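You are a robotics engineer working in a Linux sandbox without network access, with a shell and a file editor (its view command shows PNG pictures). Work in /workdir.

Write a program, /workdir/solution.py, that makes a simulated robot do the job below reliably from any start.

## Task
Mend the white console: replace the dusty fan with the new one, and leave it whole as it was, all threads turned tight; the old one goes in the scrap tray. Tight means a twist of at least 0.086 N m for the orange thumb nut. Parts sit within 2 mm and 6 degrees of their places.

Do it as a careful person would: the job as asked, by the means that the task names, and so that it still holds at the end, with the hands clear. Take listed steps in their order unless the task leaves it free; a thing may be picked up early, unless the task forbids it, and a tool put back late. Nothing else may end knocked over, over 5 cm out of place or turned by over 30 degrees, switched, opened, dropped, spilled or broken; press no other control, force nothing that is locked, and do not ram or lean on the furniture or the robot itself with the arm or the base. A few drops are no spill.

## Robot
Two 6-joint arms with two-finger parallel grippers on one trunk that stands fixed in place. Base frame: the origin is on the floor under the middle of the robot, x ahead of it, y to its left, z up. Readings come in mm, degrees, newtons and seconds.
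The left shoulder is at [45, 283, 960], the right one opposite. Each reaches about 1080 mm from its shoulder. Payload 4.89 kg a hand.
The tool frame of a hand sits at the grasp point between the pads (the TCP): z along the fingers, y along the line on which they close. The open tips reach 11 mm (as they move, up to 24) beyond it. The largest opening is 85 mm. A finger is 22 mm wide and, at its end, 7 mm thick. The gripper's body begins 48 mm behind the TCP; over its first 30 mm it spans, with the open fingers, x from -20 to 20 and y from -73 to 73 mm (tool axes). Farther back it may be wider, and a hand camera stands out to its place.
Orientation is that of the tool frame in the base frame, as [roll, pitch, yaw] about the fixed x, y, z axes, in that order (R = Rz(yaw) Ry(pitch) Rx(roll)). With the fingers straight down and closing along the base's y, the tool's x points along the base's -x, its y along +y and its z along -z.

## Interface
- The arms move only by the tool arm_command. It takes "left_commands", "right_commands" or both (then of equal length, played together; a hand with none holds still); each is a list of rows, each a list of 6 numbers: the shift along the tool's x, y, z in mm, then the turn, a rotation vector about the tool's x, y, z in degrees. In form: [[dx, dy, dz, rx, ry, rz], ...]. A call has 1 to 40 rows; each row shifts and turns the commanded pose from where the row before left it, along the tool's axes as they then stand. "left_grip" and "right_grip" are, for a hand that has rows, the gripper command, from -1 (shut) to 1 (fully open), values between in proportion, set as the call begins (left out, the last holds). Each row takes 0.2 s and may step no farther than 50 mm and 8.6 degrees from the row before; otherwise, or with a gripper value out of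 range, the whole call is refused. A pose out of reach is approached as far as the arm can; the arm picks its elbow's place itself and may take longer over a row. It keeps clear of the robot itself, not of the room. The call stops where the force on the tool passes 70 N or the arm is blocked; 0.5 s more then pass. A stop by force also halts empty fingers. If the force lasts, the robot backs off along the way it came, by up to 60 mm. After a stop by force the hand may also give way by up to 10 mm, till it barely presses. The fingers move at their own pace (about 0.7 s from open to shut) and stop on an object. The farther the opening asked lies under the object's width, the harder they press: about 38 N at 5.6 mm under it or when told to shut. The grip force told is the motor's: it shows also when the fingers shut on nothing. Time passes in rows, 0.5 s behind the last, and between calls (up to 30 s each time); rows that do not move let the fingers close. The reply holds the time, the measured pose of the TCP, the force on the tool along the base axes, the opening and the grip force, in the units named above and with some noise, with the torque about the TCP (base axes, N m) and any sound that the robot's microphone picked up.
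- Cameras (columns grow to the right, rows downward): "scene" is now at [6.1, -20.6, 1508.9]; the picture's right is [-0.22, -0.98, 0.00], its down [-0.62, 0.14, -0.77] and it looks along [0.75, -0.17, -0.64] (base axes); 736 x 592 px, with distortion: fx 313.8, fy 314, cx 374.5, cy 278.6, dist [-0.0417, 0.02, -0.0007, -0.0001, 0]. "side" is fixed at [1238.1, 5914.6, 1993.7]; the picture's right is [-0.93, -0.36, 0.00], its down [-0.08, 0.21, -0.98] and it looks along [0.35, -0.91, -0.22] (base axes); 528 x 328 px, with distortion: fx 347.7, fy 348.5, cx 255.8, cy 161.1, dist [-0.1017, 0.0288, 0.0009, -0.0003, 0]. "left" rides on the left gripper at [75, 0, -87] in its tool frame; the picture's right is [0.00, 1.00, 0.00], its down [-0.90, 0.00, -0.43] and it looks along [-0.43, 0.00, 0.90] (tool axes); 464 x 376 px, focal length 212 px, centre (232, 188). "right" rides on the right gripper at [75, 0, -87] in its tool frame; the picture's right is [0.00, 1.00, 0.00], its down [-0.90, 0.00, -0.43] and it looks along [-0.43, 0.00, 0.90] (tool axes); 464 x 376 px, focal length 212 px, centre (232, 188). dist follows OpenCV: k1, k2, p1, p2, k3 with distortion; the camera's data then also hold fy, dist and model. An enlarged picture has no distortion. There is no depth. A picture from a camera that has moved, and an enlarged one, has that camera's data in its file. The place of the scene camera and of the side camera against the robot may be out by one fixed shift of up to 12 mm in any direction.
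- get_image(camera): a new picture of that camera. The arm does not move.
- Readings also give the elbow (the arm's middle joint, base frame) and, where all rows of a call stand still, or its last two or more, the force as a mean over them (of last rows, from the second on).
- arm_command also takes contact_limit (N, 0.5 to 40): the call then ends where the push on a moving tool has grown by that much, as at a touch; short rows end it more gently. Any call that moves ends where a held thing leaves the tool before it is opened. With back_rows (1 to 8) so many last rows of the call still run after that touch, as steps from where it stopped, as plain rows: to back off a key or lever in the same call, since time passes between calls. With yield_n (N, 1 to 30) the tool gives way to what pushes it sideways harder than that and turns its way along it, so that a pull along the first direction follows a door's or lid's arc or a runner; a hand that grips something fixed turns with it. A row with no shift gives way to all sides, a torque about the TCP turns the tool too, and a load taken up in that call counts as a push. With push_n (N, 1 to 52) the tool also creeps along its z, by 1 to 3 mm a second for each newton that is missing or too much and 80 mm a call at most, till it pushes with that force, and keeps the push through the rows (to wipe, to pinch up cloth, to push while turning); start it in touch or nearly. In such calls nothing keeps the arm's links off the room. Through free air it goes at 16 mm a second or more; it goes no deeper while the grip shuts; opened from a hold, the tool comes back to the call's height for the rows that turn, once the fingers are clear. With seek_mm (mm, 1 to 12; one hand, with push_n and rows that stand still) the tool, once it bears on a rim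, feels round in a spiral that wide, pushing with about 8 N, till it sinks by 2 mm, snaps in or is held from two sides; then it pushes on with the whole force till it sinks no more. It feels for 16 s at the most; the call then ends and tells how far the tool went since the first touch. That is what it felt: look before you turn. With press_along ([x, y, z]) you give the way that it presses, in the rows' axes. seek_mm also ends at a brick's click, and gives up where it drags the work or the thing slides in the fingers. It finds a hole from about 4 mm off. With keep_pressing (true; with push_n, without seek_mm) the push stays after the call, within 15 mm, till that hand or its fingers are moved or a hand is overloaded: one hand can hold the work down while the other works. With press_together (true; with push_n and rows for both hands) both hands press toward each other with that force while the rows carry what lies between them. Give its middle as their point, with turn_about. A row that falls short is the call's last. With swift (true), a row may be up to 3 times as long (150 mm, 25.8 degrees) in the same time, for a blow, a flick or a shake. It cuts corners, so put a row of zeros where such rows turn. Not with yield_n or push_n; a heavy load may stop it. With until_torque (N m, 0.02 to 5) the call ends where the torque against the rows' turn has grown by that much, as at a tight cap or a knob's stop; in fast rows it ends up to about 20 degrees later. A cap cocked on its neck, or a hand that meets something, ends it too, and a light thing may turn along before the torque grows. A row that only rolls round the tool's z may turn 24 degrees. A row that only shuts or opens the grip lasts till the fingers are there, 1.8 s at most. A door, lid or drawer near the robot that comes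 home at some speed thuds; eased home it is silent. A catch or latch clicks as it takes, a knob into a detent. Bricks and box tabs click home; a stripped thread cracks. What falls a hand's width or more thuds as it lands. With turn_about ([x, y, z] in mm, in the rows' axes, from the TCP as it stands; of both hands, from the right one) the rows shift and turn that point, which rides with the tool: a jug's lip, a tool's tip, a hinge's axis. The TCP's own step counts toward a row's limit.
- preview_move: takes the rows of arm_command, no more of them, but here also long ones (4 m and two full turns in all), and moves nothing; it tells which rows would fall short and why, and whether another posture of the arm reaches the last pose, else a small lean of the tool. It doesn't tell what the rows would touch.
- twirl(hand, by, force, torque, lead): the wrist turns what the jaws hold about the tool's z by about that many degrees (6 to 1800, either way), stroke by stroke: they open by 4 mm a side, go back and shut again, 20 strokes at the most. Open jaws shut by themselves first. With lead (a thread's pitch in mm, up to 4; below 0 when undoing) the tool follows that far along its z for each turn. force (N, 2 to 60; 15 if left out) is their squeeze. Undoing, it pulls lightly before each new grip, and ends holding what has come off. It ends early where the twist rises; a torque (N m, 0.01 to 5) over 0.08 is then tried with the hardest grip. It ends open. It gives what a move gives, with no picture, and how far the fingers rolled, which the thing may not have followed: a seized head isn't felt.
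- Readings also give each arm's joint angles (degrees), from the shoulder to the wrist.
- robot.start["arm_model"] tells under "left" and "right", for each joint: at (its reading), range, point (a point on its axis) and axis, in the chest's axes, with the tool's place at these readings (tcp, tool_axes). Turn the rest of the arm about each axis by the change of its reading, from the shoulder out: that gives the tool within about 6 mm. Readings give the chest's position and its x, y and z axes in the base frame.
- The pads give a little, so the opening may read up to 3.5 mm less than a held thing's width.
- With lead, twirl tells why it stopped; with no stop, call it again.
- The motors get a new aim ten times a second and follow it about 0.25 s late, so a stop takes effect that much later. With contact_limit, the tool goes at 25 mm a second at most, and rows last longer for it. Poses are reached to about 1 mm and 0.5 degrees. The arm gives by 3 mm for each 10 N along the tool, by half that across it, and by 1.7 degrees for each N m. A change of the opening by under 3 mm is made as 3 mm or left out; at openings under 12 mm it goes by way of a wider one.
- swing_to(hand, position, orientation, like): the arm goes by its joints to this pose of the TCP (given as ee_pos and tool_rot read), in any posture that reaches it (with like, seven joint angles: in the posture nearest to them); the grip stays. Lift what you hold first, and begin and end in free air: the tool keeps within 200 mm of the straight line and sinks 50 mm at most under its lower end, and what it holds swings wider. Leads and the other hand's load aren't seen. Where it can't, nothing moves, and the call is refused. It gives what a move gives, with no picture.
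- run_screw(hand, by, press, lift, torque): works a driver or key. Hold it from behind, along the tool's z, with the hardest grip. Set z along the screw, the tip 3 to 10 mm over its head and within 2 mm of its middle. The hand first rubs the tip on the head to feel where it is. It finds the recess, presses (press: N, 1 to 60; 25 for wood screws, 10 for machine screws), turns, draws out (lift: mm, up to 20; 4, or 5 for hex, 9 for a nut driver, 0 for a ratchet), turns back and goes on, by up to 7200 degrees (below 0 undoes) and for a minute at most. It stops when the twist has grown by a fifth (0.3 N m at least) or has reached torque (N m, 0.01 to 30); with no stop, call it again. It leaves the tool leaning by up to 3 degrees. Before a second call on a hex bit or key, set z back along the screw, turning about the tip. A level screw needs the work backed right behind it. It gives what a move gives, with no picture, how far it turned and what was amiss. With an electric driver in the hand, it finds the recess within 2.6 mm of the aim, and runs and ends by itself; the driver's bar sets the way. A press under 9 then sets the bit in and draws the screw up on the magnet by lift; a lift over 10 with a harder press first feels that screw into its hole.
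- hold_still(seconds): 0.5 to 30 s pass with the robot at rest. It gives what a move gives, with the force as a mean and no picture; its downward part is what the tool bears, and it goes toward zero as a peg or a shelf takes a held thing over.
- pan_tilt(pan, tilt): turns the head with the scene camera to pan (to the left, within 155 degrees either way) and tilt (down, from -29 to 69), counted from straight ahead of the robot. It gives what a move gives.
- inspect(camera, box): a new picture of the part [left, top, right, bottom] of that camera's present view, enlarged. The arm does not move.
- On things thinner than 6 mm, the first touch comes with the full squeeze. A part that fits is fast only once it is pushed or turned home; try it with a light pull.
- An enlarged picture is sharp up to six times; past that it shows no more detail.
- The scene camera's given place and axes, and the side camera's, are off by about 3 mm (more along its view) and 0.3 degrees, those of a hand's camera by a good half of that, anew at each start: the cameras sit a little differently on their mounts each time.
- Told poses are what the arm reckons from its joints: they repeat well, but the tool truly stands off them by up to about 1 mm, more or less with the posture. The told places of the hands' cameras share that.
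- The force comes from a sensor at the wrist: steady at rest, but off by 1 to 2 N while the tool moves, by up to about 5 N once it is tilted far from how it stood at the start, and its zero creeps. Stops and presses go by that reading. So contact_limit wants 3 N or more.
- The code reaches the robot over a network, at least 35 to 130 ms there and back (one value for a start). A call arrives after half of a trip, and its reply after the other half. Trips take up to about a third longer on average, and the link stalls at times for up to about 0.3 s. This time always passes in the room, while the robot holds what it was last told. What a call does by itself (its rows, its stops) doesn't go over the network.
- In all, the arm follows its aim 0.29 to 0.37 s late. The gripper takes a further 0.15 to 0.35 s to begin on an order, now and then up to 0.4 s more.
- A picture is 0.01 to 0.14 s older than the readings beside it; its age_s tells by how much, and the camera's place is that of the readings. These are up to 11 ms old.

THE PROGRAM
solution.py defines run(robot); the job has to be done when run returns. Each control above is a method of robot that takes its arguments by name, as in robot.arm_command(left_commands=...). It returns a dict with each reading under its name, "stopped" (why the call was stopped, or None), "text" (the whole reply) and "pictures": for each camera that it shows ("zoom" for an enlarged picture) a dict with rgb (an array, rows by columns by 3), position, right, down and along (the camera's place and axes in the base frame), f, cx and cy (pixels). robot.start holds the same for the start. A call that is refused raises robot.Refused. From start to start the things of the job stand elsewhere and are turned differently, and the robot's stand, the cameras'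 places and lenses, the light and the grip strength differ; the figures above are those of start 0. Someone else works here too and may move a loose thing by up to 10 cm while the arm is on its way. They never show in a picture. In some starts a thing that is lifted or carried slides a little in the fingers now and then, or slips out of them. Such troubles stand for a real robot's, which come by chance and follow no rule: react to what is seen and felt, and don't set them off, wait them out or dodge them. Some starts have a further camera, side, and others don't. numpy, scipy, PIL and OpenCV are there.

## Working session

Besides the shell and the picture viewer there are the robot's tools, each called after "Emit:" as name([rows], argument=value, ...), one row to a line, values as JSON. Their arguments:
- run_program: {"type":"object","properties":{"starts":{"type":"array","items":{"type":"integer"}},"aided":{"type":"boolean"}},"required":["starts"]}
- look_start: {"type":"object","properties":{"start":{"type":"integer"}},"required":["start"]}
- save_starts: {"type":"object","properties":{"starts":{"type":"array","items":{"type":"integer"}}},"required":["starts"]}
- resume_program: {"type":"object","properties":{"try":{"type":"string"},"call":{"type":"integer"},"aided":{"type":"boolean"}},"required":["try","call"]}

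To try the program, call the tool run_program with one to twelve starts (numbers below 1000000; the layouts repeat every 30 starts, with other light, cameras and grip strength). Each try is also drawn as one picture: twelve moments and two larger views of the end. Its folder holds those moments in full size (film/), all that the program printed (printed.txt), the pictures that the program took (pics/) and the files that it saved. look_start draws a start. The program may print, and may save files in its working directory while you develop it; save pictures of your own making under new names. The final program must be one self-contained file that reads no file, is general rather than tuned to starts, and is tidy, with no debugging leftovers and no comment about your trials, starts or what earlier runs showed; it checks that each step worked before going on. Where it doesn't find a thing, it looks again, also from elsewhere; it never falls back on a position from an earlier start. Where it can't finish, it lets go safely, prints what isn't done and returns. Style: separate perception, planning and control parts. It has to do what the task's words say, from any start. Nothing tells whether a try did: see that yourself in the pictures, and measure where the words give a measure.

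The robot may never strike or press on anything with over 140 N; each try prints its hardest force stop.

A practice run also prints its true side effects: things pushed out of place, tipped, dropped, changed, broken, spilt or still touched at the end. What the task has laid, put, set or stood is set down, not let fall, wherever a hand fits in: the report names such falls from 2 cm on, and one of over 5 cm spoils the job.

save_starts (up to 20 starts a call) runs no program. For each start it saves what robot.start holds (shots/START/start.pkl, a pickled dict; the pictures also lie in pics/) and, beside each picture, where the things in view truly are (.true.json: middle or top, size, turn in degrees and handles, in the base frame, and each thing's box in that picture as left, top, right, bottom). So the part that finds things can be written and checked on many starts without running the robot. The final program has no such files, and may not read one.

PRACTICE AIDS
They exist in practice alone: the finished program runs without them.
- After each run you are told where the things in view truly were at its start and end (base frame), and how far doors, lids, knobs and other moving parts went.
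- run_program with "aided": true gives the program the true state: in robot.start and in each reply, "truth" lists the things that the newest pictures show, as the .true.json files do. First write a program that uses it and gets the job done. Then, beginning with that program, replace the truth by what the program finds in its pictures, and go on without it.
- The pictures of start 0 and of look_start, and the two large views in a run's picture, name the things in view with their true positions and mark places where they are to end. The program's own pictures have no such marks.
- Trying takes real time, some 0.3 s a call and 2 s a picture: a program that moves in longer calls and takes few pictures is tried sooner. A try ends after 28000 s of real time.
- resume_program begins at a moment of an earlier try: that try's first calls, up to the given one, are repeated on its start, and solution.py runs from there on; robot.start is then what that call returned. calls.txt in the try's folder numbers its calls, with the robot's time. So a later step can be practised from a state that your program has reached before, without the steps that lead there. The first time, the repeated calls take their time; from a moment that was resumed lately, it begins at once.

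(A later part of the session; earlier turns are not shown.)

```bash
cd /workdir && cat src/30_spot.py src/40_plan.py
```

```text
# ======================================================================================================
# Perception: finding things from afar
# ======================================================================================================

def console_pattern(half, grain, yaw):
    """How bright the closed console and the mat round it are in red, seen from above, and where that holds."""
    steps = np.arange(-round(half / grain), round(half / grain) + 1) * grain
    points = carry(pose(yaw=-yaw), np.stack([*np.meshgrid(steps, steps), np.zeros((len(steps),) * 2)], -1))
    u, v = np.abs(points[..., 0]), np.abs(points[..., 1])
    pattern = np.select([(u < 32) & (v < 8), (u < 52) & (v > 15) & (v < 57), (u > 77) & (u < 113) & (v < 70),
                         (u < 125) & (v < 90)], [0.2, 0.65, 0.7, 1.0], 0.55)
    return cv2.GaussianBlur(pattern.astype(np.float32), (0, 0), 0.8), ((u < 135) & (v < 100)).astype(np.float32)


def spot_console(view, plane, reach, grain=4.0):
    """How much (up to 1) the likeliest place within reach of a plane's origin looks like the console, and its pose."""
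    half = CONSOLE.radius + 15
    image, seen = view.from_above(plane, reach + half, grain)
    red, seen = cv2.GaussianBlur(image[..., 0] / 255, (0, 0), 0.8) * seen, seen.astype(np.float32)
    best = (0.0, plane)
    for yaw in range(0, 180, 3):
        pattern, mask = console_pattern(half, grain, yaw)
        area, a, aa, b, bb, ab = (cv2.matchTemplate(first, second * mask, cv2.TM_CCORR) for first, second in (
            (seen, 1), (red, 1), (red * red, 1), (seen, pattern), (seen, pattern * pattern), (red, pattern)))
        area = np.maximum(area, 1)
        spread = (aa - a * a / area + 1e-3 * area) * (bb - b * b / area + 1e-3 * area)
        score = (ab - a * b / area) / np.sqrt(np.maximum(spread, 1e-6)) * np.minimum(area / mask.sum() / 0.8, 1)
        row, column = np.unravel_index(score.argmax(), score.shape)
        if score[row, column] > best[0]:
            x, y = (np.array([column, row]) - (len(score) - 1) / 2) * grain
            best = (float(score[row, column]), plane @ pose((x, y, 0), yaw))
    return best


def white_balance(view, console):
    """The gains of red, green and blue that make the console's top a light grey."""
    return 205 / np.percentile(view.colours(carry(console, box((0, 0), (72, 80), 0)[:, :3])), 70, axis=0)


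def is_blue(colours):
    return tint(colours)[..., 2] - tint(colours)[..., 0] > 0.12


def is_brown(colours):
    return (tint(colours)[..., 0] - tint(colours)[..., 2] > 0.03) & (tint(colours)[..., 0] < 0.48)


def is_orange(colours):
    red, green, blue = np.moveaxis(tint(colours), -1, 0)
    return (red > 0.44) & (green - blue > 0.1 * (red - blue)) & (green - blue < 0.6 * (red - blue))


def is_red(colours):
    return (tint(colours)[..., 0] > 0.46) & ~is_orange(colours)


def is_grey(colours):
    return np.ptp(tint(colours), axis=-1) < 0.08


@dataclass(eq=False)
class Part:
    """One thing of the job."""
    name: str
    kind: Kind
    colour: object          # a test that the colours at the marks pass
    marks: np.ndarray
    seat: np.ndarray = None     # its pose in the console
    rim: float = 0.0            # the height over the seat at which it meets what guides it
    push: float = 10.0          # the force in N that takes it home
    place: np.ndarray = None    # where it was last seen, laid or held
    seated: bool = False
    dropped: bool = False

    def has_colour(self, view, place):
        colours = view.colours(carry(place, self.marks[:, :3]))
        return len(colours) > 0 and self.colour(colours).mean() > 0.5

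    def best_of(self, view, fits):
        """The first of the fits that is good and has the right colour, or None."""
        return next((f for f in fits if f.merit >= self.kind.good and self.has_colour(view, f.place)), None)


class Ground:
    """A map, in the console's frame, of where the mat and the bench are seen to be bare."""
    HALF, GRAIN = 700.0, 4.0
    FRONT, BACK = -190.0, 120.0     # the bench is used no farther than this from the console's middle line

    def __init__(self):
        steps = np.arange(-self.HALF, self.HALF + 1, self.GRAIN)
        self.xy = np.stack(np.meshgrid(steps, steps), -1)
        self.bare = {level: np.zeros(self.xy.shape[:2], bool) for level in (BOARD_TOP, BENCH_TOP)}

    def plain(self, view, console, level):
        """The colours at a level, and where they are near, in sight and without an edge but a shadow's soft one."""
        image, seen = view.from_above(raised(console, level), self.HALF, self.GRAIN / 2)
        sharp, soft = (cv2.GaussianBlur(16 * np.sqrt(image), (0, 0), blur) for blur in (1.2, 4.0))
        slopes = [np.hypot(*np.gradient(picture, axis=(0, 1))).max(-1) for picture in (sharp, sharp - soft)]
        near = np.linalg.norm(carry(inverse(console), view.camera[:3, 3])[:2] - self.xy, axis=-1) < 400
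        smooth = (seen & ((slopes[0] < 3) | (slopes[1] < 1.8))).astype(np.uint8)
        return (sharp[::2, ::2] / 16) ** 2, cv2.erode(smooth, np.ones((2, 2)))[::2, ::2] * near

    def add(self, view, console):
        view = view.behind(*view.screens, (console, CONSOLE_BODY))
        colours, plain = self.plain(view, console, BOARD_TOP)
        mat = cv2.morphologyEx(plain * is_blue(colours), cv2.MORPH_OPEN, np.ones((5, 5)))
        colours, plain = self.plain(view, console, BENCH_TOP)
        pale = plain * is_grey(colours) * (colours.mean(-1) > 60) * (self.xy[..., 1] < self.BACK)
        _, patches = cv2.connectedComponents(cv2.morphologyEx(pale, cv2.MORPH_OPEN, np.ones((5, 5))))
        beside_mat = np.bincount(patches[cv2.dilate(mat, np.ones((13, 13))) > 0], minlength=patches.max() + 1)
        self.bare[BOARD_TOP] |= mat > 0
        self.bare[BENCH_TOP] |= (patches > 0) & (beside_mat[patches] > 20)


# ======================================================================================================
# Planning
# ======================================================================================================

DOWN = pose(axes=np.diag([-1.0, 1.0, -1.0]))    # the tool over a frame: fingers down, closing along its y
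TRAVEL = 50.0           # the TCP's height over the console's top on its way from place to place
OVERVIEW = 160.0        # the same for pictures of the whole mat
WIDE_OPEN = 85.0
WRIST_STOP = 168.0      # the last joint is used up to this far either way
THREAD_PITCH = 0.7


class Reach:
    """What an arm reaches with the fingers pointing down, more or less."""
    LINKS, WRIST, SIDE_STEP, HAND = 817.0, 100.0, 134.0, 242.0
    NEAREST = 240.0     # any nearer to its foot, the hand would meet the robot

    def __init__(self, start, side):
        self.foot = np.array(start["chest position"]) + np.array(start["arm_model"][side]["point"][0])

    def outward(self, frame):
        way = (frame[:3, 3] - self.foot) * [1, 1, 0]
        return way / np.linalg.norm(way)

    def bearing(self, tool):
        """The angle of the first joint."""
        x, y, _ = carry(tool, (0, 0, -self.HAND)) - self.foot
        side_step = np.sign(self.foot[1]) * min(self.SIDE_STEP / np.hypot(x, y), 1)
        return float(np.degrees(np.arctan2(y, x) + np.arcsin(side_step)))

    def roll(self, tool):
        """The angle of the last joint."""
        return wrap(self.bearing(tool) - yaw_of(tool @ DOWN))

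    def strain(self, tool):
        """A cost that keeps the last joint away from its stops."""
        return max(abs(self.roll(tool)) - (WRIST_STOP - 20), 0)

    def spare(self, tool):
        """How much farther out the hand could go."""
        wrist = carry(tool, (0, 0, -self.HAND)) - self.foot
        lean = np.arctan2(tool[:3, 2] @ pose(yaw=self.bearing(tool))[:3, 0], -tool[2, 2])
        level = np.sqrt(max(self.LINKS ** 2 - (wrist[2] - self.WRIST * np.sin(lean)) ** 2, 0))
        return float(np.hypot(level + self.WRIST * np.cos(lean), self.SIDE_STEP) - np.hypot(*wrist[:2]))

    def drawn_in(self, tool, spare=8.0):
        """The pose, brought as much nearer as the arm needs, and no nearer than it can come."""
        too_near = self.NEAREST - np.linalg.norm((tool[:3, 3] - self.foot)[:2])
        return pose(self.outward(tool) * max(min(self.spare(tool) - spare, 0), too_near)) @ tool

    def leaned(self, tool, pivot, most=36.0, sideways=1.0):
        """The pose, leaned back about a point by as much as the arm needs, up to a limit.

        With sideways under 1, it leans less about its x, so that both fingers stay about equally far ahead.
        """
        axis = tool[:3, :3] @ (tool[:3, :3].T @ np.cross(self.outward(tool), UP) * [sideways, 1, 0])
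        for angle in range(int(most) + 1):
            turn = twist(np.r_[0, 0, 0, axis / np.linalg.norm(axis) * angle])
            leaning = pose(pivot) @ turn @ pose(-pivot) @ tool
            if self.spare(leaning) >= 6:
                break
        return leaning


def opening_for(kind):
    return kind.grip_width + 11


def grasp_of(kind):
    """The tool's pose in the frame of the thing that it holds."""
    return pose((0, 0, kind.grip_floor + 1 + tip_reach(kind.grip_width))) @ DOWN


def approach_of(kind):
    """Where the tool stands, seen from its grasp, with the finger tips just over the thing."""
    return pose((0, 0, kind.grip_floor - kind.height - 4))


def grasp_in_reach(kind, place, reach):
    """The tool's pose to take a thing, leaned where the arm needs it, and then less deep for the tips' corners."""
    grasp, approach = place @ grasp_of(kind), approach_of(kind)
    tips = carry(grasp, (0, 0, tip_reach(kind.grip_width)))
    grasp = reach.leaned(grasp @ approach, tips, sideways=0.2) @ inverse(approach)
    dip = np.abs(place[:3, 2] @ grasp[:3, :2]) @ (11, opening_for(kind) / 2 + 7)
    return grasp @ pose((0, 0, -dip))


def squared(held):
    """A thing's pose in the tool's frame once the pads have pushed it to their middle and in line with them."""
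    turn = Rotation.from_rotvec(np.cross(held[:3, 1], (0, np.sign(held[1, 1]), 0)))
    return pose(held[:3, 3] * [1, 0, 1], axes=turn.as_matrix() @ held[:3, :3])


def outline(kind, place):
    """Points on the upper edges of a thing."""
    return carry(place, box((0, 0), kind.half, kind.face, spacing=4)[:, :3])


def clearance(tool, opening, points):
    """How near the hand comes to any of the points."""
    local = carry(inverse(tool), points)[:, None]
    boxes = gripper_boxes(opening)
    return float(np.linalg.norm(np.maximum(np.maximum(boxes[:, 0] - local, local - boxes[:, 1]), 0), axis=-1).min())


def best_grasp(kind, place, reach, yaw, obstacles):
    """Of the poses that a lying thing could have, the one to take it by: with room for the hand and its wrist,
    with both fingers equally high, with the camera on the high side, and near a yaw."""
    def merit(option):
        tool = option @ grasp_of(kind)
        room = min(clearance(tool, opening_for(kind), obstacles), 8) - reach.strain(tool)
        return room - 15 * abs(option[2, 1]) - 4 * option[2, 0] - abs(wrap(yaw_of(option) - yaw)) / 60

    if kind is NUT:
        return max((pose(place[:3, 3], yaw + turn) for turn in (0, 45, -45, 90, -90)), key=merit)
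    return max((place @ pose(yaw=turn) for turn in range(0, 360, kind.period)), key=merit)


def parking_spot(ground, console, reach, kind, things, margin):
    """A bare spot near the console with room for a thing and the hand, away from the rest and the bench's edge."""
    half = max(kind.half[0] + margin, 26)
    points = carry(console, np.dstack([ground.xy, np.zeros(ground.xy.shape[:2])]))
    out = np.linalg.norm((points - reach.foot)[..., :2], axis=-1)
    free = ground.xy[..., 1] > ground.FRONT + 4 * margin
    for other, place in things:
        room = 22 if other is FAN else 8
        free &= (np.abs(carry(inverse(place), points)[..., :2]) > np.add(other.half, room)).any(-1)
    obstacles = np.vstack([outline(other, place) for other, place in things])
    options = []
    for level, bare in ground.bare.items():
        fits = cv2.erode((bare & free).astype(np.uint8), np.ones((2 * round(half / ground.GRAIN) + 1,) * 2)) > 0
        fits &= out > reach.NEAREST + 100
        costs = np.linalg.norm(ground.xy[fits], axis=1) + 0.4 * out[fits] + (200 if level == BENCH_TOP else 0)
        options += [(cost, *xy, level) for cost, xy in zip(costs, ground.xy[fits])]
    for _, *spot in sorted(options):
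        tool = console @ pose(spot) @ grasp_of(kind)
        if (reach.spare(at_height(tool, console[2, 3] + TRAVEL)) > 15
                and clearance(tool, opening_for(kind), obstacles) > 12):
            return console @ pose(spot)
    return None


def parking_plan(ground, console, reach, kinds, things, least_margin):
    """A spot for each of the kinds, as roomy as can be had, or None."""
    for margin in range(16, least_margin - 1, -4):
        taken = list(things)
        for kind in kinds:
            spot = parking_spot(ground, console, reach, kind, taken, margin)
            if spot is None:
                break
            taken.append((kind, spot))
        else:
            return [spot for _, spot in taken[len(things):]]
    return None


def pose_in_tray(tray, held, reach, yaw, obstacles):
    """The tool's pose that lays the held fan on the tray's floor, with most room and least lean."""
    options = []
    for x, y, turn in product((0, -7, 7, -14, 14), (0, -6, 6, -12, 12), QUARTERS):
        place = tray @ pose((x, y, TRAY_FLOOR), turn)
        above = reach.leaned(raised(place @ inverse(held), 30), place[:3, 3] + 30 * UP)
        if reach.spare(above) > 0:
            tool = raised(above, -30)
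            room = min(clearance(tool, FAN.grip_width + 6, obstacles), 5) - reach.strain(tool)
            options.append((room - tilt_of(tool) / 2 - np.hypot(x, y) / 20 - abs(wrap(yaw_of(place) - yaw)) / 90, tool))
    return max(options, key=lambda option: option[0])[1] if options else None


def rows_between(start, end, step=48.0):
    """Rows of arm_command that lead straight from one pose to another."""
    shift, turn = end[:3, 3] - start[:3, 3], untwist(inverse(start) @ end)[3:]
    count = int(max(np.linalg.norm(shift) / step, np.linalg.norm(turn) / 8.4)) + 1
    frames = [pose(shift * k / count) @ start @ twist(np.r_[0, 0, 0, turn * k / count]) for k in range(count + 1)]
    return [untwist(inverse(a) @ b) for a, b in zip(frames, frames[1:])]


def roll_rows(angle, advance=0.0, step=24.0):
    """Rows that roll the tool about its z, while it goes on along it."""
    count = max(1, int(np.ceil(abs(angle) / step)))
    return [np.array([0, 0, advance, 0, 0, angle]) / count] * count


def travel_in(angle):
    """How far a nut goes along its thread in a turn by this angle."""
    return THREAD_PITCH * angle / 360
```

```bash
cd /workdir && cat src/50_arm.py
```

```text
# ======================================================================================================
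# Control
# ======================================================================================================

class Mishap(Exception):
    """A step went wrong in a way that another attempt may mend."""


class Blocked(Mishap):
    """The arm could not go where it was sent."""


class Unfinished(Exception):
    """The job cannot go on."""


STILL = np.zeros(6)


class Arm:
    """One arm with its gripper and its camera."""

    def __init__(self, robot, side):
        self.robot, self.side = robot, side
        self.reach = Reach(robot.start, side)
        self.note(robot.start)
        self.first_picture = robot.start["pictures"][side]
        self.mount = inverse(self.tool) @ camera_pose(self.first_picture)
        self.camera_error, self.balance = np.eye(4), 1.0
        self.load, self.held = None, None   # the part in the fingers, and its pose in the tool's frame

    def note(self, reply):
        def reading(name):
            return np.array(reply[f"{self.side}_{name}"], float)

        axes = Rotation.from_euler("xyz", reading("tool_rot"), degrees=True).as_matrix()
        self.tool = pose(reading("ee_pos"), axes=axes)
        self.torque = reading("ft_torque")[2]
        self.width, self.wrist = float(reading("width")), reading("joint angles")[-1]
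        self.stopped = reply["stopped"]

    def play(self, rows, opening=None, **options):
        """Plays rows and tells whether they ran to their end. Raises Mishap if the part in the fingers is lost."""
        if opening is not None:
            options[f"{self.side}_grip"] = float(np.clip(2 * opening / WIDE_OPEN - 1, -1, 1))
        for first in range(0, len(rows), 40):
            options[f"{self.side}_commands"] = [[float(value) for value in row] for row in rows[first:first + 40]]
            self.note(self.robot.arm_command(**options))
            if self.stopped:
                break
        if self.load and self.width < self.load.kind.grip_width - 5:
            lost, self.load = self.load, None
            lost.place, lost.seated, lost.dropped = self.tool @ self.held, False, True
            raise Mishap(f"the {lost.name} slipped out of the fingers")
        return not self.stopped

    def move(self, *stops, opening=None):
        """Goes through the poses in free air, and comes to rest.

        Rows count from the commanded pose, which a push leaves ahead of the true one: that takes a second go.
        """
        for way in (stops, stops[-1:]):
            rows = [row for start, end in zip([self.tool, *way], way) for row in rows_between(start, end)]
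            if not self.play([*rows, STILL], opening):
                break
            if np.linalg.norm((self.tool - stops[-1])[:3, 3]) < 6:
                return
        self.play([STILL] * 3)
        raise Blocked("the arm did not get to where it was sent")

    def travel(self, target, height, opening=None):
        """Goes up to a height, across, and down to the target."""
        if self.tool[2, 3] < height - 3:
            self.move(self.reach.drawn_in(at_height(self.tool, height), 4))
        above = self.reach.drawn_in(at_height(target, max(height, target[2, 3])), 4)
        self.untangle(above)
        self.move(above, target, opening=opening)

    def untangle(self, target):
        """Rolls the hand on the spot where the turn to the target is long, or must go the long way round."""
        turn = self.reach.roll(target) - self.wrist - (self.reach.bearing(target) - self.reach.bearing(self.tool))
        if abs(turn) > 100:
            self.roll_to(np.clip(self.wrist + turn, -WRIST_STOP, WRIST_STOP))

    def roll_to(self, wrist):
        self.play(roll_rows(wrist - self.wrist))

    def settle(self, target, tolerance):
        """Works the last tenths of a millimetre out of the pose. The joints stick, so each try takes a run-up."""
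        for _ in range(3):
            error = untwist(inverse(self.tool) @ target)
            if np.hypot(*error[:2]) < tolerance and abs(error[5]) < tolerance:
                return
            outward = self.reach.outward(self.tool)
            away = twist(np.r_[self.tool[:3, :3].T @ (3 * np.cross(UP, outward) - 3 * outward + UP), 0, 0, 1])
            self.play([untwist(away), STILL, untwist(inverse(away) @ twist(error * [0.5, 0.5, 0, 0, 0, 0.5]))])

    def advance(self, distance, limit, way=(0, 0, 1)):
        """Goes slowly along a way in the tool's axes, and tells whether a push of limit N stopped the hand."""
        count = int(abs(distance) / 2.5) + 1
        return not self.play([np.r_[way, 0, 0, 0] * distance / count] * count, contact_limit=limit)

    def creep_to(self, target):
        """Goes slowly to a pose, and tells whether it got there without a touch."""
        return self.play(rows_between(self.tool, target, 4), contact_limit=6)

    def feel(self, distance, limit=4.0):
        """Goes down slowly, or up for a distance under 0, and tells whether something stopped the hand."""
        return self.advance(distance, limit, self.tool[:3, :3].T @ -UP)

    def feel_down_to(self, height, limit=4.0):
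        return self.feel(self.tool[2, 3] - height, limit)

    def seek(self, push):
        """Feels round for the held part's way in and pushes it home. Tells whether it is guided now."""
        self.play([STILL] * 2, push_n=push, seek_mm=3)
        return "two sides" in (self.stopped or "")

    def grip(self, part):
        """Closes the fingers in two goes, so that they meet the part gently."""
        self.play([STILL], opening=part.kind.grip_width + 1.5)
        self.play([STILL], opening=0)
        if not -3.5 < self.width - part.kind.grip_width < 2:
            self.play([STILL], opening=opening_for(part.kind))
            raise Mishap(f"the fingers did not get hold of the {part.name}")
        self.load, self.held = part, squared(inverse(self.tool) @ part.place)

    def release(self, room=8.0):
        part, self.load = self.load, None
        part.place = self.tool @ self.held
        self.play([STILL], opening=part.kind.grip_width + room)

    def view_of(self, picture):
        camera = camera_pose(picture)
        view = View(picture, camera @ self.camera_error, camera @ inverse(self.mount), self.width, self.balance)
        view.screens = [(view.tool @ self.held, self.load.kind.body)] if self.load else []
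        return view

    def look(self, points=None):
        """A new picture, enlarged round the points if there are any."""
        if points is None:
            return self.view_of(self.robot.get_image(camera=self.side)["pictures"][self.side])
        box = View(self.first_picture, self.tool @ self.mount @ self.camera_error).box_round(points)
        return self.view_of(self.robot.inspect(camera=self.side, box=box)["pictures"]["zoom"])
```

```bash
cd /workdir && sed -n 1,420p src/60_job.py
```

```text
# ======================================================================================================
# The job
# ======================================================================================================

USUAL_TOP = 818.0           # about the height of the console's top on a work bench: where the search begins
REST = (400.0, 640.0, 1150.0)   # where the left hand waits
TIGHT = 0.12                # N m; the job asks for 0.086 at least
STROKE = 2 * WRIST_STOP
THREAD_LENGTH = 4.0         # a nut takes this far over its seat
ATTEMPTS = 7


class Job:
    def __init__(self, robot):
        self.robot = robot
        self.arm = Arm(robot, "right")
        self.console = None
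        self.spots = {}
        blades = circle((0, 0), 12, 12)
        self.hatch = Part("hatch", HATCH, is_grey, box((0, 0), (60, 60), 6), raised(pose(), HATCH_SEAT), 6, 25)
        self.filter = Part("dust filter", FILTER, is_grey, box((0, 0), (40, 40), 6), raised(pose(), FILTER_SEAT), 12)
        self.guard = Part("guard", GUARD, is_grey, circle((0, 0), 4, 10), raised(pose(), GUARD_SEAT), 10)
        self.old_fan = Part("dusty fan", FAN, is_brown, blades, raised(pose(), FAN_SEAT), 25)
        self.new_fan = Part("new fan", FAN, is_blue, blades, raised(pose(), FAN_SEAT), 25)
        self.nuts = [Part(f"{which} nut", NUT, is_orange, circle((0, 0), 5, 10), rim=8, push=6)
                     for which in ("first", "second")]
        self.tray = Part("scrap tray", TRAY, is_red, box((0, 0), (48, 43), 15))
        self.stack = [self.hatch, self.filter, *self.nuts, self.guard]
        self.parts = [self.hatch, self.filter, self.guard, self.old_fan, self.new_fan, *self.nuts, self.tray]
        for part in (*self.stack, self.old_fan):
            part.seated = True

    def steps(self):
        """The job as a list of what is to be done, the method that does it, and that method's arguments."""
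        return [("find the console", self.find_console), ("look over the bench", self.survey),
                *[(f"take out the {part.name}", self.take_out, part) for part in self.stack],
                ("put the dusty fan in the scrap tray", self.scrap),
                *[(f"fit the {part.name}", self.put_in, part) for part in [self.new_fan, *self.stack[::-1]]],
                ("check the work", self.check)]

    @staticmethod
    def attempt(method, *arguments):
        for _ in range(ATTEMPTS):
            try:
                return method(*arguments)
            except Mishap as mishap:
                reason = str(mishap)
                print(f"Setback: {reason}.")
        raise Unfinished(reason)

    # ---- Getting about

    @property
    def top(self):
        return self.console[2, 3]

    def travel(self, target, opening=None):
        self.arm.travel(target, self.top + TRAVEL, opening)

    def hover(self, place, height=TRAVEL):
        """Brings the hand over a place and facing it, as near as it reaches, and opens it if it is empty."""
        place = trued(place, 12)
        distance = (self.top + height + tilt_of(place) - place[2, 3]) / place[2, 2]
        tool = self.arm.reach.leaned(place @ pose((0, 0, distance)) @ DOWN, place[:3, 3], tilt_of(place))
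        self.travel(self.arm.reach.drawn_in(tool), None if self.arm.load else WIDE_OPEN)

    def carry_over(self, place):
        """Brings the held part over a place, turned as it is to lie there."""
        self.travel(self.arm.reach.drawn_in(at_height(place @ inverse(self.arm.held), self.top + TRAVEL), 4))

    def things(self, but=None):
        """The kinds and places of the console and of what lies about it."""
        lying = [part for part in self.parts if part.place is not None and not part.seated]
        return [(CONSOLE, self.console)] + [(p.kind, p.place) for p in lying if p not in (but, self.arm.load)]

    def obstacles(self, but=None):
        return np.vstack([carry(self.console, WELL_EDGES), *[outline(*thing) for thing in self.things(but)]])

    def best_grasp(self, part, place):
        return best_grasp(part.kind, place, self.arm.reach, yaw_of(self.console), self.obstacles(part))

    # ---- Finding the console

    def console_guesses(self):
        """Places that look like the console, in the first pictures and then in new ones from elsewhere."""
        plane = pose((550, -150, USUAL_TOP))
        pictures = self.robot.start["pictures"]
        other = Arm(self.robot, "left")
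        views = [View(pictures["scene"]), self.arm.view_of(pictures["right"]), other.view_of(pictures["left"])]
        other.travel(pose(REST) @ DOWN, REST[2])
        for bearing in (0, 45, -45, 20):
            guesses = sorted((spot_console(view, plane, 650) for view in views), key=lambda guess: -guess[0])
            yield from (place for likeness, place in guesses if likeness > 0.35)
            station = at_height(pose(self.arm.reach.foot, bearing) @ pose((550, 0, 0)), USUAL_TOP + 220)
            self.arm.travel(station @ DOWN, station[2, 3], WIDE_OPEN)
            views = [self.arm.look(), View(self.robot.get_image(camera="scene")["pictures"]["scene"])]

    def find_console(self):
        for guess in self.console_guesses():
            outward = self.arm.reach.outward(guess)
            self.console = turned_near(guess, np.degrees(np.arctan2(outward[1], outward[0])) - 90, 180)
            self.hover(self.console @ pose((-80, 0, 0)), OVERVIEW)
            view = self.arm.look()
            likeness, place = max((spot_console(view, raised(self.console, height), 60, 2.5)
                                   for height in range(-36, 37, 12)), key=lambda guess: guess[0])
            if likeness > 0.4:
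                self.console = turned_near(place, yaw_of(self.console), 180)
                self.arm.balance = white_balance(view, self.console)
                if self.measure_console():
                    return
        raise Unfinished("the console is not to be seen")

    def measure_console(self):
        """Finds the console's exact pose and the camera's error, by a touch and by pictures from two sides."""
        self.hover(self.console, TRAVEL + 25)
        self.arm.travel(self.console @ pose((-95, 0, TRAVEL)) @ DOWN, self.top + TRAVEL + 25, 14)
        if not self.arm.feel_down_to(self.top):
            return False
        self.console = at_height(self.console, self.arm.tool[2, 3] - tip_reach(self.arm.width))
        views, places = [], []
        for turn in (180, 0):
            self.hover(self.console @ pose(yaw=turn), TRAVEL + 12)
            views.append(self.arm.look())
            guesses = [raised(self.console, height) for height in (-4, -2, 0, 2, 4)]
            found = locate(views[-1], CLOSED_CONSOLE, guesses, 12, 4, FREE, count=2)[0]
            if found.merit < CLOSED_CONSOLE.good:
                return False
            places.append(found.place)
        self.arm.camera_error, self.console = calibrate(views, places, self.top)
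        return True

    def sight_console(self, view):
        """Follows the console in the little play that its cradle leaves it."""
        fits = [fit([view], CONSOLE, self.console, LYING), *locate(view, CONSOLE, [self.console], 8, 1, LYING, count=5)]
        found = max(fits, key=lambda f: f.merit - 0.01 * apart(f.place, self.console))
        if found.merit >= CONSOLE.good:
            self.console = found.place

    # ---- Finding the other things

    def levels(self, part):
        """The heights on which a part may lie."""
        levels = [BOARD_TOP, BENCH_TOP]
        if part.seat is not None:
            levels += [BOARD_TOP + TRAY_FLOOR, part.seat[2, 3], part.seat[2, 3] + part.rim, 0.0]
        return self.top + np.unique(levels)

    def stations(self):
        offsets = (-130, 0), (-390, -50), (260, 0), (-500, 0), (-260, 90), (0, -120)
        return [self.console @ pose((x, y, 0)) for x, y in offsets]

    def floor_at(self, place):
        """The lowest and the highest level on which a fallen thing may stand at a place."""
        u, v = np.abs(carry(inverse(self.console), place[:3, 3])[:2])
        if max(u, v) < WELL_HALF:
            return self.top + FAN_SEAT, self.top
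        if u < CONSOLE.half[0] and v < CONSOLE.half[1]:
            return self.top + FILTER_SEAT, self.top
        return self.top + BENCH_TOP, self.top + BOARD_TOP + 8

    def spot(self, view, part, tilted=False):
        """The likely places of a part in a picture taken from high up."""
        below = pose(view.camera[:3, 3] + 90 * view.camera[:3, 2], yaw_of(self.console))
        fits = locate(view, part.kind, [at_height(below, level) for level in self.levels(part)], 260, 180, FREE)
        if tilted and part.kind is not NUT:
            fits += locate_tilted(view, part.kind, at_height(levelled(view.tool), self.top - 30), 120, self.floor_at)
        places = [other.place for other in self.nuts if part.kind is NUT and other is not part]
        known = len(places)
        for found in sorted(fits, key=lambda f: -f.merit):
            if (found.merit > part.kind.good - 0.2 and part.has_colour(view, found.place)
                    and all(view.pixels_apart(found.place, place) > 8 for place in places)):
                places.append(found.place)
        return places[known:]

    def survey(self):
        """Finds the new fan, the tray, and spots for the part in the hand and for those that are to come out."""
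        wanted = [part for part in self.parts if part is self.arm.load or part.seated and part in self.stack]
        ground = Ground()
        for station, margin in zip(self.stations(), (8, 8, 8, 8, 4, 0)):
            self.hover(station, OVERVIEW)
            view = self.arm.look()
            ground.add(view, self.console)
            for part in (self.new_fan, self.tray):
                if part.place is None:
                    part.place = next(iter(self.spot(view, part)), None)
            spots = parking_plan(ground, self.console, self.arm.reach, [p.kind for p in wanted], self.things(), margin)
            if spots and self.new_fan.place is not None and self.tray.place is not None:
                self.spots.update(zip(wanted, spots))
                return
        raise Unfinished("the new fan, the scrap tray or room for the parts is not to be seen")

    def examine(self, part, guess):
        """The exact place of a loose part that lies about at a guess, flat or tilted, or None."""
        views = []
        for shift in (self.arm.mount[0, 3], 0):
            try:
                self.hover(eased(guess, 30) @ pose((shift, 0, 0)))
            except Blocked:
                return None
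            views.append(self.arm.look(part.kind.surround(guess, 16)))
        guesses = [at_height(levelled(guess), level) for level in self.levels(part) if abs(level - guess[2, 3]) < 15]
        guesses += [guess]
        if part.kind is not NUT:
            guesses += [guess @ twist(np.r_[0, 0, 0, 12 * np.cos(way), 12 * np.sin(way), 0])
                        for way in np.arange(6) * np.pi / 3]
        if part.kind.period == 180:
            guesses += [guess @ pose(yaw=90)]   # the outline is square, or nearly
        fits = [found for found in locate_in_both(views, part.kind, guesses)
                if carry(found.place, part.kind.corners)[:, 2].min() > self.top + BENCH_TOP - 5]
        found = part.best_of(views[-1], sorted(fits, key=lambda f: 0.02 * min(tilt_of(f.place), 4) - f.merit))
        return None if found is None else trued(found.place)

    def guesses(self, part):
        """Where a loose part may be: where it last was, and then where it shows from high up."""
        if not part.dropped:
            yield part.place
        last = pose(part.place[:3, 3], yaw_of(self.console))
        for station in [last, *[last @ pose((x, y, 0)) for x, y in ((90, 0), (-90, 0), (0, -80), (0, 80))],
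                        *self.stations()]:
            self.hover(station, OVERVIEW)
            yield from self.spot(self.arm.look(), part, tilted=True)[:2]

    def find(self, part):
        for guess in self.guesses(part):
            guess = self.best_grasp(part, guess)
            for side in (0, 180):
                place = self.examine(part, guess @ pose(yaw=side))
                if place is not None:
                    part.place, part.dropped = turned_near(place, yaw_of(part.place), part.kind.period), False
                    return
        raise Unfinished(f"the {part.name} is not to be seen")

    def sight_in_console(self, part):
        """Looks for a part in its seat, and tells whether it is there."""
        self.hover(self.console)
        view = self.arm.look()
        self.sight_console(view)
        if part.seat is None:
            self.assign_studs(view)
        part.place = self.console @ part.seat
        if part.kind.radius < 50:
            view = self.arm.look(part.kind.surround(part.place, 8))
        found = part.best_of(view, locate(view, part.kind, [part.place], 3, 4, LYING if part.kind is NUT else FREE))
        if found is not None:
            part.place = found.place
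        return found is not None

    def assign_studs(self, view):
        seats = [pose((x, y, NUT_SEAT)) for x, y in product((-STUD_PITCH, STUD_PITCH), repeat=2)]
        seats = [seat for seat in seats if self.nuts[0].has_colour(view, self.console @ seat)]
        if len(seats) != len(self.nuts):
            raise Mishap("the two thumb nuts are not to be seen")
        for nut, seat in zip(self.nuts, seats):
            nut.seat, nut.place = seat, self.console @ seat

    # ---- Taking and laying down

    def take(self, part):
        """Gets a part into the fingers and lifts it clear, wherever it is."""
        if self.arm.load is part:
            return
        if not (part.seated and self.sight_in_console(part)):
            self.find(part)
            part.seated = apart(part.place, self.console @ part.seat) < 8
        if part.seated and part.kind is NUT:
            self.unscrew(part)
        else:
            self.close_on(part)
        self.lift()
        if tilt_of(self.arm.tool @ self.arm.held) > 3:
            self.carry_over(levelled(self.arm.tool @ self.arm.held))

    def lift(self):
        """Draws the held part gently out of what it sits in, and then up to the height for travel."""
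        part = self.arm.load
        if self.arm.feel(-part.rim - 0.4 * part.push, limit=1.6 * part.push):
            self.arm.release()
            raise Mishap(f"the {part.name} is stuck")
        part.seated = False
        height = max(self.top + TRAVEL, self.arm.tool[2, 3] + 10)
        self.arm.move(self.arm.reach.drawn_in(at_height(self.arm.tool, height), 4))

    def reach_round(self, part, grasp):
        """Brings the open fingers down on both sides of a part."""
        above = grasp @ approach_of(part.kind)
        self.travel(self.arm.reach.drawn_in(at_height(above, self.top + TRAVEL + tilt_of(above) / 2), 4),
                    opening_for(part.kind))
        if self.arm.creep_to(above):
            self.arm.settle(above, 0.45 if part.kind is NUT else 1.0)
            self.arm.advance((inverse(self.arm.tool) @ grasp)[2, 3], limit=6)
        if (inverse(self.arm.tool) @ grasp)[2, 3] > 2.5:
            raise Mishap(f"something is in the way of the fingers at the {part.name}")

    def close_on(self, part):
        place = self.best_grasp(part, trued(part.place))
        part.place = turned_near(place, yaw_of(part.place), 180) if part.kind is not NUT else place
        grasp = grasp_in_reach(part.kind, place, self.arm.reach)
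        if self.arm.reach.spare(grasp) < 0:
            raise Unfinished(f"the {part.name} is out of reach")
        self.reach_round(part, grasp)
        self.arm.grip(part)

    def measure_held(self, view=None):
        """Finds how the part sits in the fingers, and tells whether it could be made out."""
        kind = self.arm.load.kind
        if view is None or kind.radius < 50:
            view = self.arm.look(kind.surround(self.arm.tool @ self.arm.held, 8))
        found = locate_held(view.behind(), kind, view.tool @ self.arm.held)
        if found is not None:
            self.arm.held = inverse(view.tool) @ found.place
        return found is not None

    def set_down(self, tool):
        """Lowers the held part until it stands, about where the tool has this pose, and lets go of it.

        Tells whether it did.
        """
        part = self.arm.load
        self.travel(raised(tool, 30))
        if not self.arm.feel_down_to(tool[2, 3] - 14) or self.arm.tool[2, 3] > tool[2, 3] + 8:
            return False
        self.arm.release(6 if part is self.old_fan else 11)
        part.place = levelled(part.place)
        self.arm.move(self.arm.reach.drawn_in(raised(self.arm.tool, 30), 2))
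        return True

    def lay_aside(self):
        """Lays the held part on its spot."""
        part = self.arm.load
        if part not in self.spots:
            self.survey()
        spot = max((self.spots[part] @ pose(yaw=turn) for turn in (0, 180)),
                   key=lambda place: min(self.arm.reach.spare(place @ inverse(self.arm.held)), 15))
        self.carry_over(spot)
        if part.kind is not NUT:
            self.measure_held()
        if not self.set_down(spot @ inverse(self.arm.held)):
            del self.spots[part]
            raise Mishap(f"the spot for the {part.name} is not free")

    def take_out(self, part):
        self.take(part)
        self.lay_aside()

    def scrap(self):
        self.take(self.old_fan)
        self.find(self.tray)
        self.measure_held()
        tool = pose_in_tray(levelled(self.tray.place), self.arm.held, self.arm.reach, yaw_of(self.console),
                            self.obstacles())
        if tool is None:
            raise Unfinished("the scrap tray is out of reach")
        if not (self.set_down(tool) and self.fan_is_in_tray()):
            raise Mishap("the dusty fan did not come to lie on the tray's floor")

    def fan_is_in_tray(self):
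        self.find(self.tray)
        self.find(self.old_fan)
        corners = carry(inverse(self.tray.place) @ self.old_fan.place, FAN.corners)
        return (np.abs(corners) < (*TRAY.half, TRAY.height)).all()

    # ---- Fitting

    def lower_over_seat(self, part):
        """Lowers the held part over its seat until it bears, and gives the tool's height for it to be home."""
        self.carry_over(self.console @ part.seat)
        view = self.arm.look()
        if part.kind is not NUT and not self.measure_held(view):
            raise Mishap(f"the {part.name} is not to be made out in the fingers")
        self.sight_console(view)
        tool = self.console @ part.seat @ inverse(self.arm.held)
        self.arm.move(raised(tool, part.rim + 8))
        self.arm.settle(raised(tool, part.rim + 8), 0.4)
        self.arm.feel_down_to(tool[2, 3] - 6)
        return tool[2, 3]

    def push_in(self, part, home):
        """Gets the part that bears on its seat home, or a nut onto its stud, and tells whether it did."""
        if part.kind is NUT:
            return self.arm.seek(part.push) or self.arm.tool[2, 3] < home + THREAD_LENGTH + 1.5
        if self.arm.tool[2, 3] > home + 2:
            self.arm.seek(part.push)
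        self.arm.feel_down_to(home - 3 - 0.4 * part.push, part.push)
        return self.arm.tool[2, 3] < home + 2

    def put_in(self, part):
        if self.arm.load:
            self.lay_aside()    # after a setback, begin with a fresh hold
        self.take(part)
        if tilt_of(self.arm.held) > 8:
            raise Mishap(f"the {part.name} is held askew")
        if not self.push_in(part, self.lower_over_seat(part)):
            self.lift()
            raise Mishap(f"the {part.name} does not go into its place")
        if part.kind is NUT:
            self.screw_on(part)
        else:
            self.arm.release()
            part.seated = True
        if not self.sits_right(part):
            raise Mishap(f"the {part.name} does not sit right")

    def sits_right(self, part):
        if not self.sight_in_console(part):
            return False
        seat = turned_near(self.console @ part.seat, yaw_of(part.place), part.kind.period)
        return np.abs(carry(part.place, part.kind.corners) - carry(seat, part.kind.corners)).max() < 2

    # ---- The thumb nuts

    def comes_along(self):
        """Tries the nut in the fingers with a light pull."""
        before = self.arm.tool[2, 3]
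        self.arm.play([[0, 0, -2.5, 0, 0, 0], STILL])
        return self.arm.tool[2, 3] > before + 1.2

    def wind_up(self, nut, wrist):
        """Rolls the hand to an angle of its wrist, and gives the grasp at that angle for the nut in its seat."""
        self.arm.roll_to(wrist)
        return pose((self.console @ nut.seat)[:3, 3], yaw_of(self.arm.tool @ DOWN)) @ grasp_of(NUT)
```

```bash
cd /workdir && sed -n '421,$p' src/60_job.py
```

```text
    def unscrew(self, nut):
        """Ends with the nut off its thread and in the fingers."""
        self.hover(self.console @ nut.seat)
        grasp = self.wind_up(nut, WRIST_STOP)
        self.reach_round(nut, grasp)
        rise = travel_in(STROKE)
        for stroke in range(1, 15):
            self.arm.play([STILL, *roll_rows(-STROKE, -rise)], opening=0)
            if self.arm.width < NUT.grip_width - 3.5:
                raise Mishap(f"the fingers did not get hold of the {nut.name}")
            pulled = stroke * rise > THREAD_LENGTH - 1
            if pulled and self.comes_along():
                self.arm.load, self.arm.held = nut, inverse(grasp_of(NUT))
                return
            too_high = self.arm.tool[2, 3] + 2.5 * pulled - (grasp[2, 3] + min(stroke * rise, THREAD_LENGTH))
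            self.arm.play([STILL, *roll_rows(STROKE, too_high)], opening=NUT.grip_width + 8)
        raise Unfinished(f"the {nut.name} does not come off")

    def screw_on(self, nut):
        """Takes a new hold of the nut that rests on its stud, turns it down until it is tight, and lets go of it."""
        self.arm.release()
        grasp = self.wind_up(nut, -WRIST_STOP)
        nut.seated, nut.place = True, grasp @ inverse(grasp_of(NUT))
        self.arm.move(raised(grasp, THREAD_LENGTH))
        self.arm.settle(raised(grasp, THREAD_LENGTH), 0.45)
        self.arm.grip(nut)
        self.arm.feel(6)
        self.arm.play([[0, 0, 1, 0, 0, 0]])
        self.arm.load = None
        to_go = THREAD_LENGTH
        for _ in range(20):
            start = self.arm.wrist
            ran_free = self.arm.play([STILL, *roll_rows(WRIST_STOP - start, travel_in(STROKE))], opening=0,
                                     until_torque=TIGHT)
            to_go = max(to_go - travel_in(self.arm.wrist - start), 0)
            too_high = self.arm.tool[2, 3] - grasp[2, 3] - to_go
            self.arm.play([STILL, *roll_rows(-WRIST_STOP - self.arm.wrist, too_high)], opening=NUT.grip_width + 8)
            if not ran_free and self.tighten():
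                if to_go > 2:
                    raise Mishap(f"the {nut.name} binds on its thread")
                return
        raise Mishap(f"the {nut.name} does not get tight")

    def tighten(self):
        """Turns the nut in small steps, and tells whether the twist rose to what is wanted.

        The twist is read with the hand at rest, when it is no more than what the thread holds.
        """
        self.arm.play([STILL] * 4)
        zero, twists = self.arm.torque, [0.0, 0.0]
        self.arm.play([STILL], opening=0)
        while min(twists[-2:]) < TIGHT and len(twists) < 16:
            self.arm.play([*roll_rows(3 if twists[-1] > 0.8 * TIGHT else 6), STILL, STILL])
            twists.append(self.arm.torque - zero)
        self.arm.play([STILL], opening=NUT.grip_width + 8)
        return min(twists[-2:]) >= TIGHT

    # ---- The end

    def check(self):
        if self.arm.load is self.old_fan or not self.fan_is_in_tray():
            self.scrap()
        if self.arm.load or not self.sits_right(self.hatch):
            self.put_in(self.hatch)

    def let_go(self):
        """Lays down what the hand may hold, and lifts the hand clear."""
        if self.arm.load:
            self.lay_aside()
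        self.arm.move(self.arm.reach.drawn_in(at_height(self.arm.tool, USUAL_TOP + OVERVIEW + 40)))


def run(robot):
    job = Job(robot)
    steps = job.steps()
    try:
        while steps:
            job.attempt(*steps[0][1:])
            del steps[0]
    except (Unfinished, robot.Refused) as trouble:
        print(f"Stopped: {trouble}. Not done: {'; '.join(name for name, *_ in steps)}.")
    try:
        job.attempt(job.let_go)
    except (Unfinished, robot.Refused) as trouble:
        print(f"The hand is not clear: {trouble}.")
```

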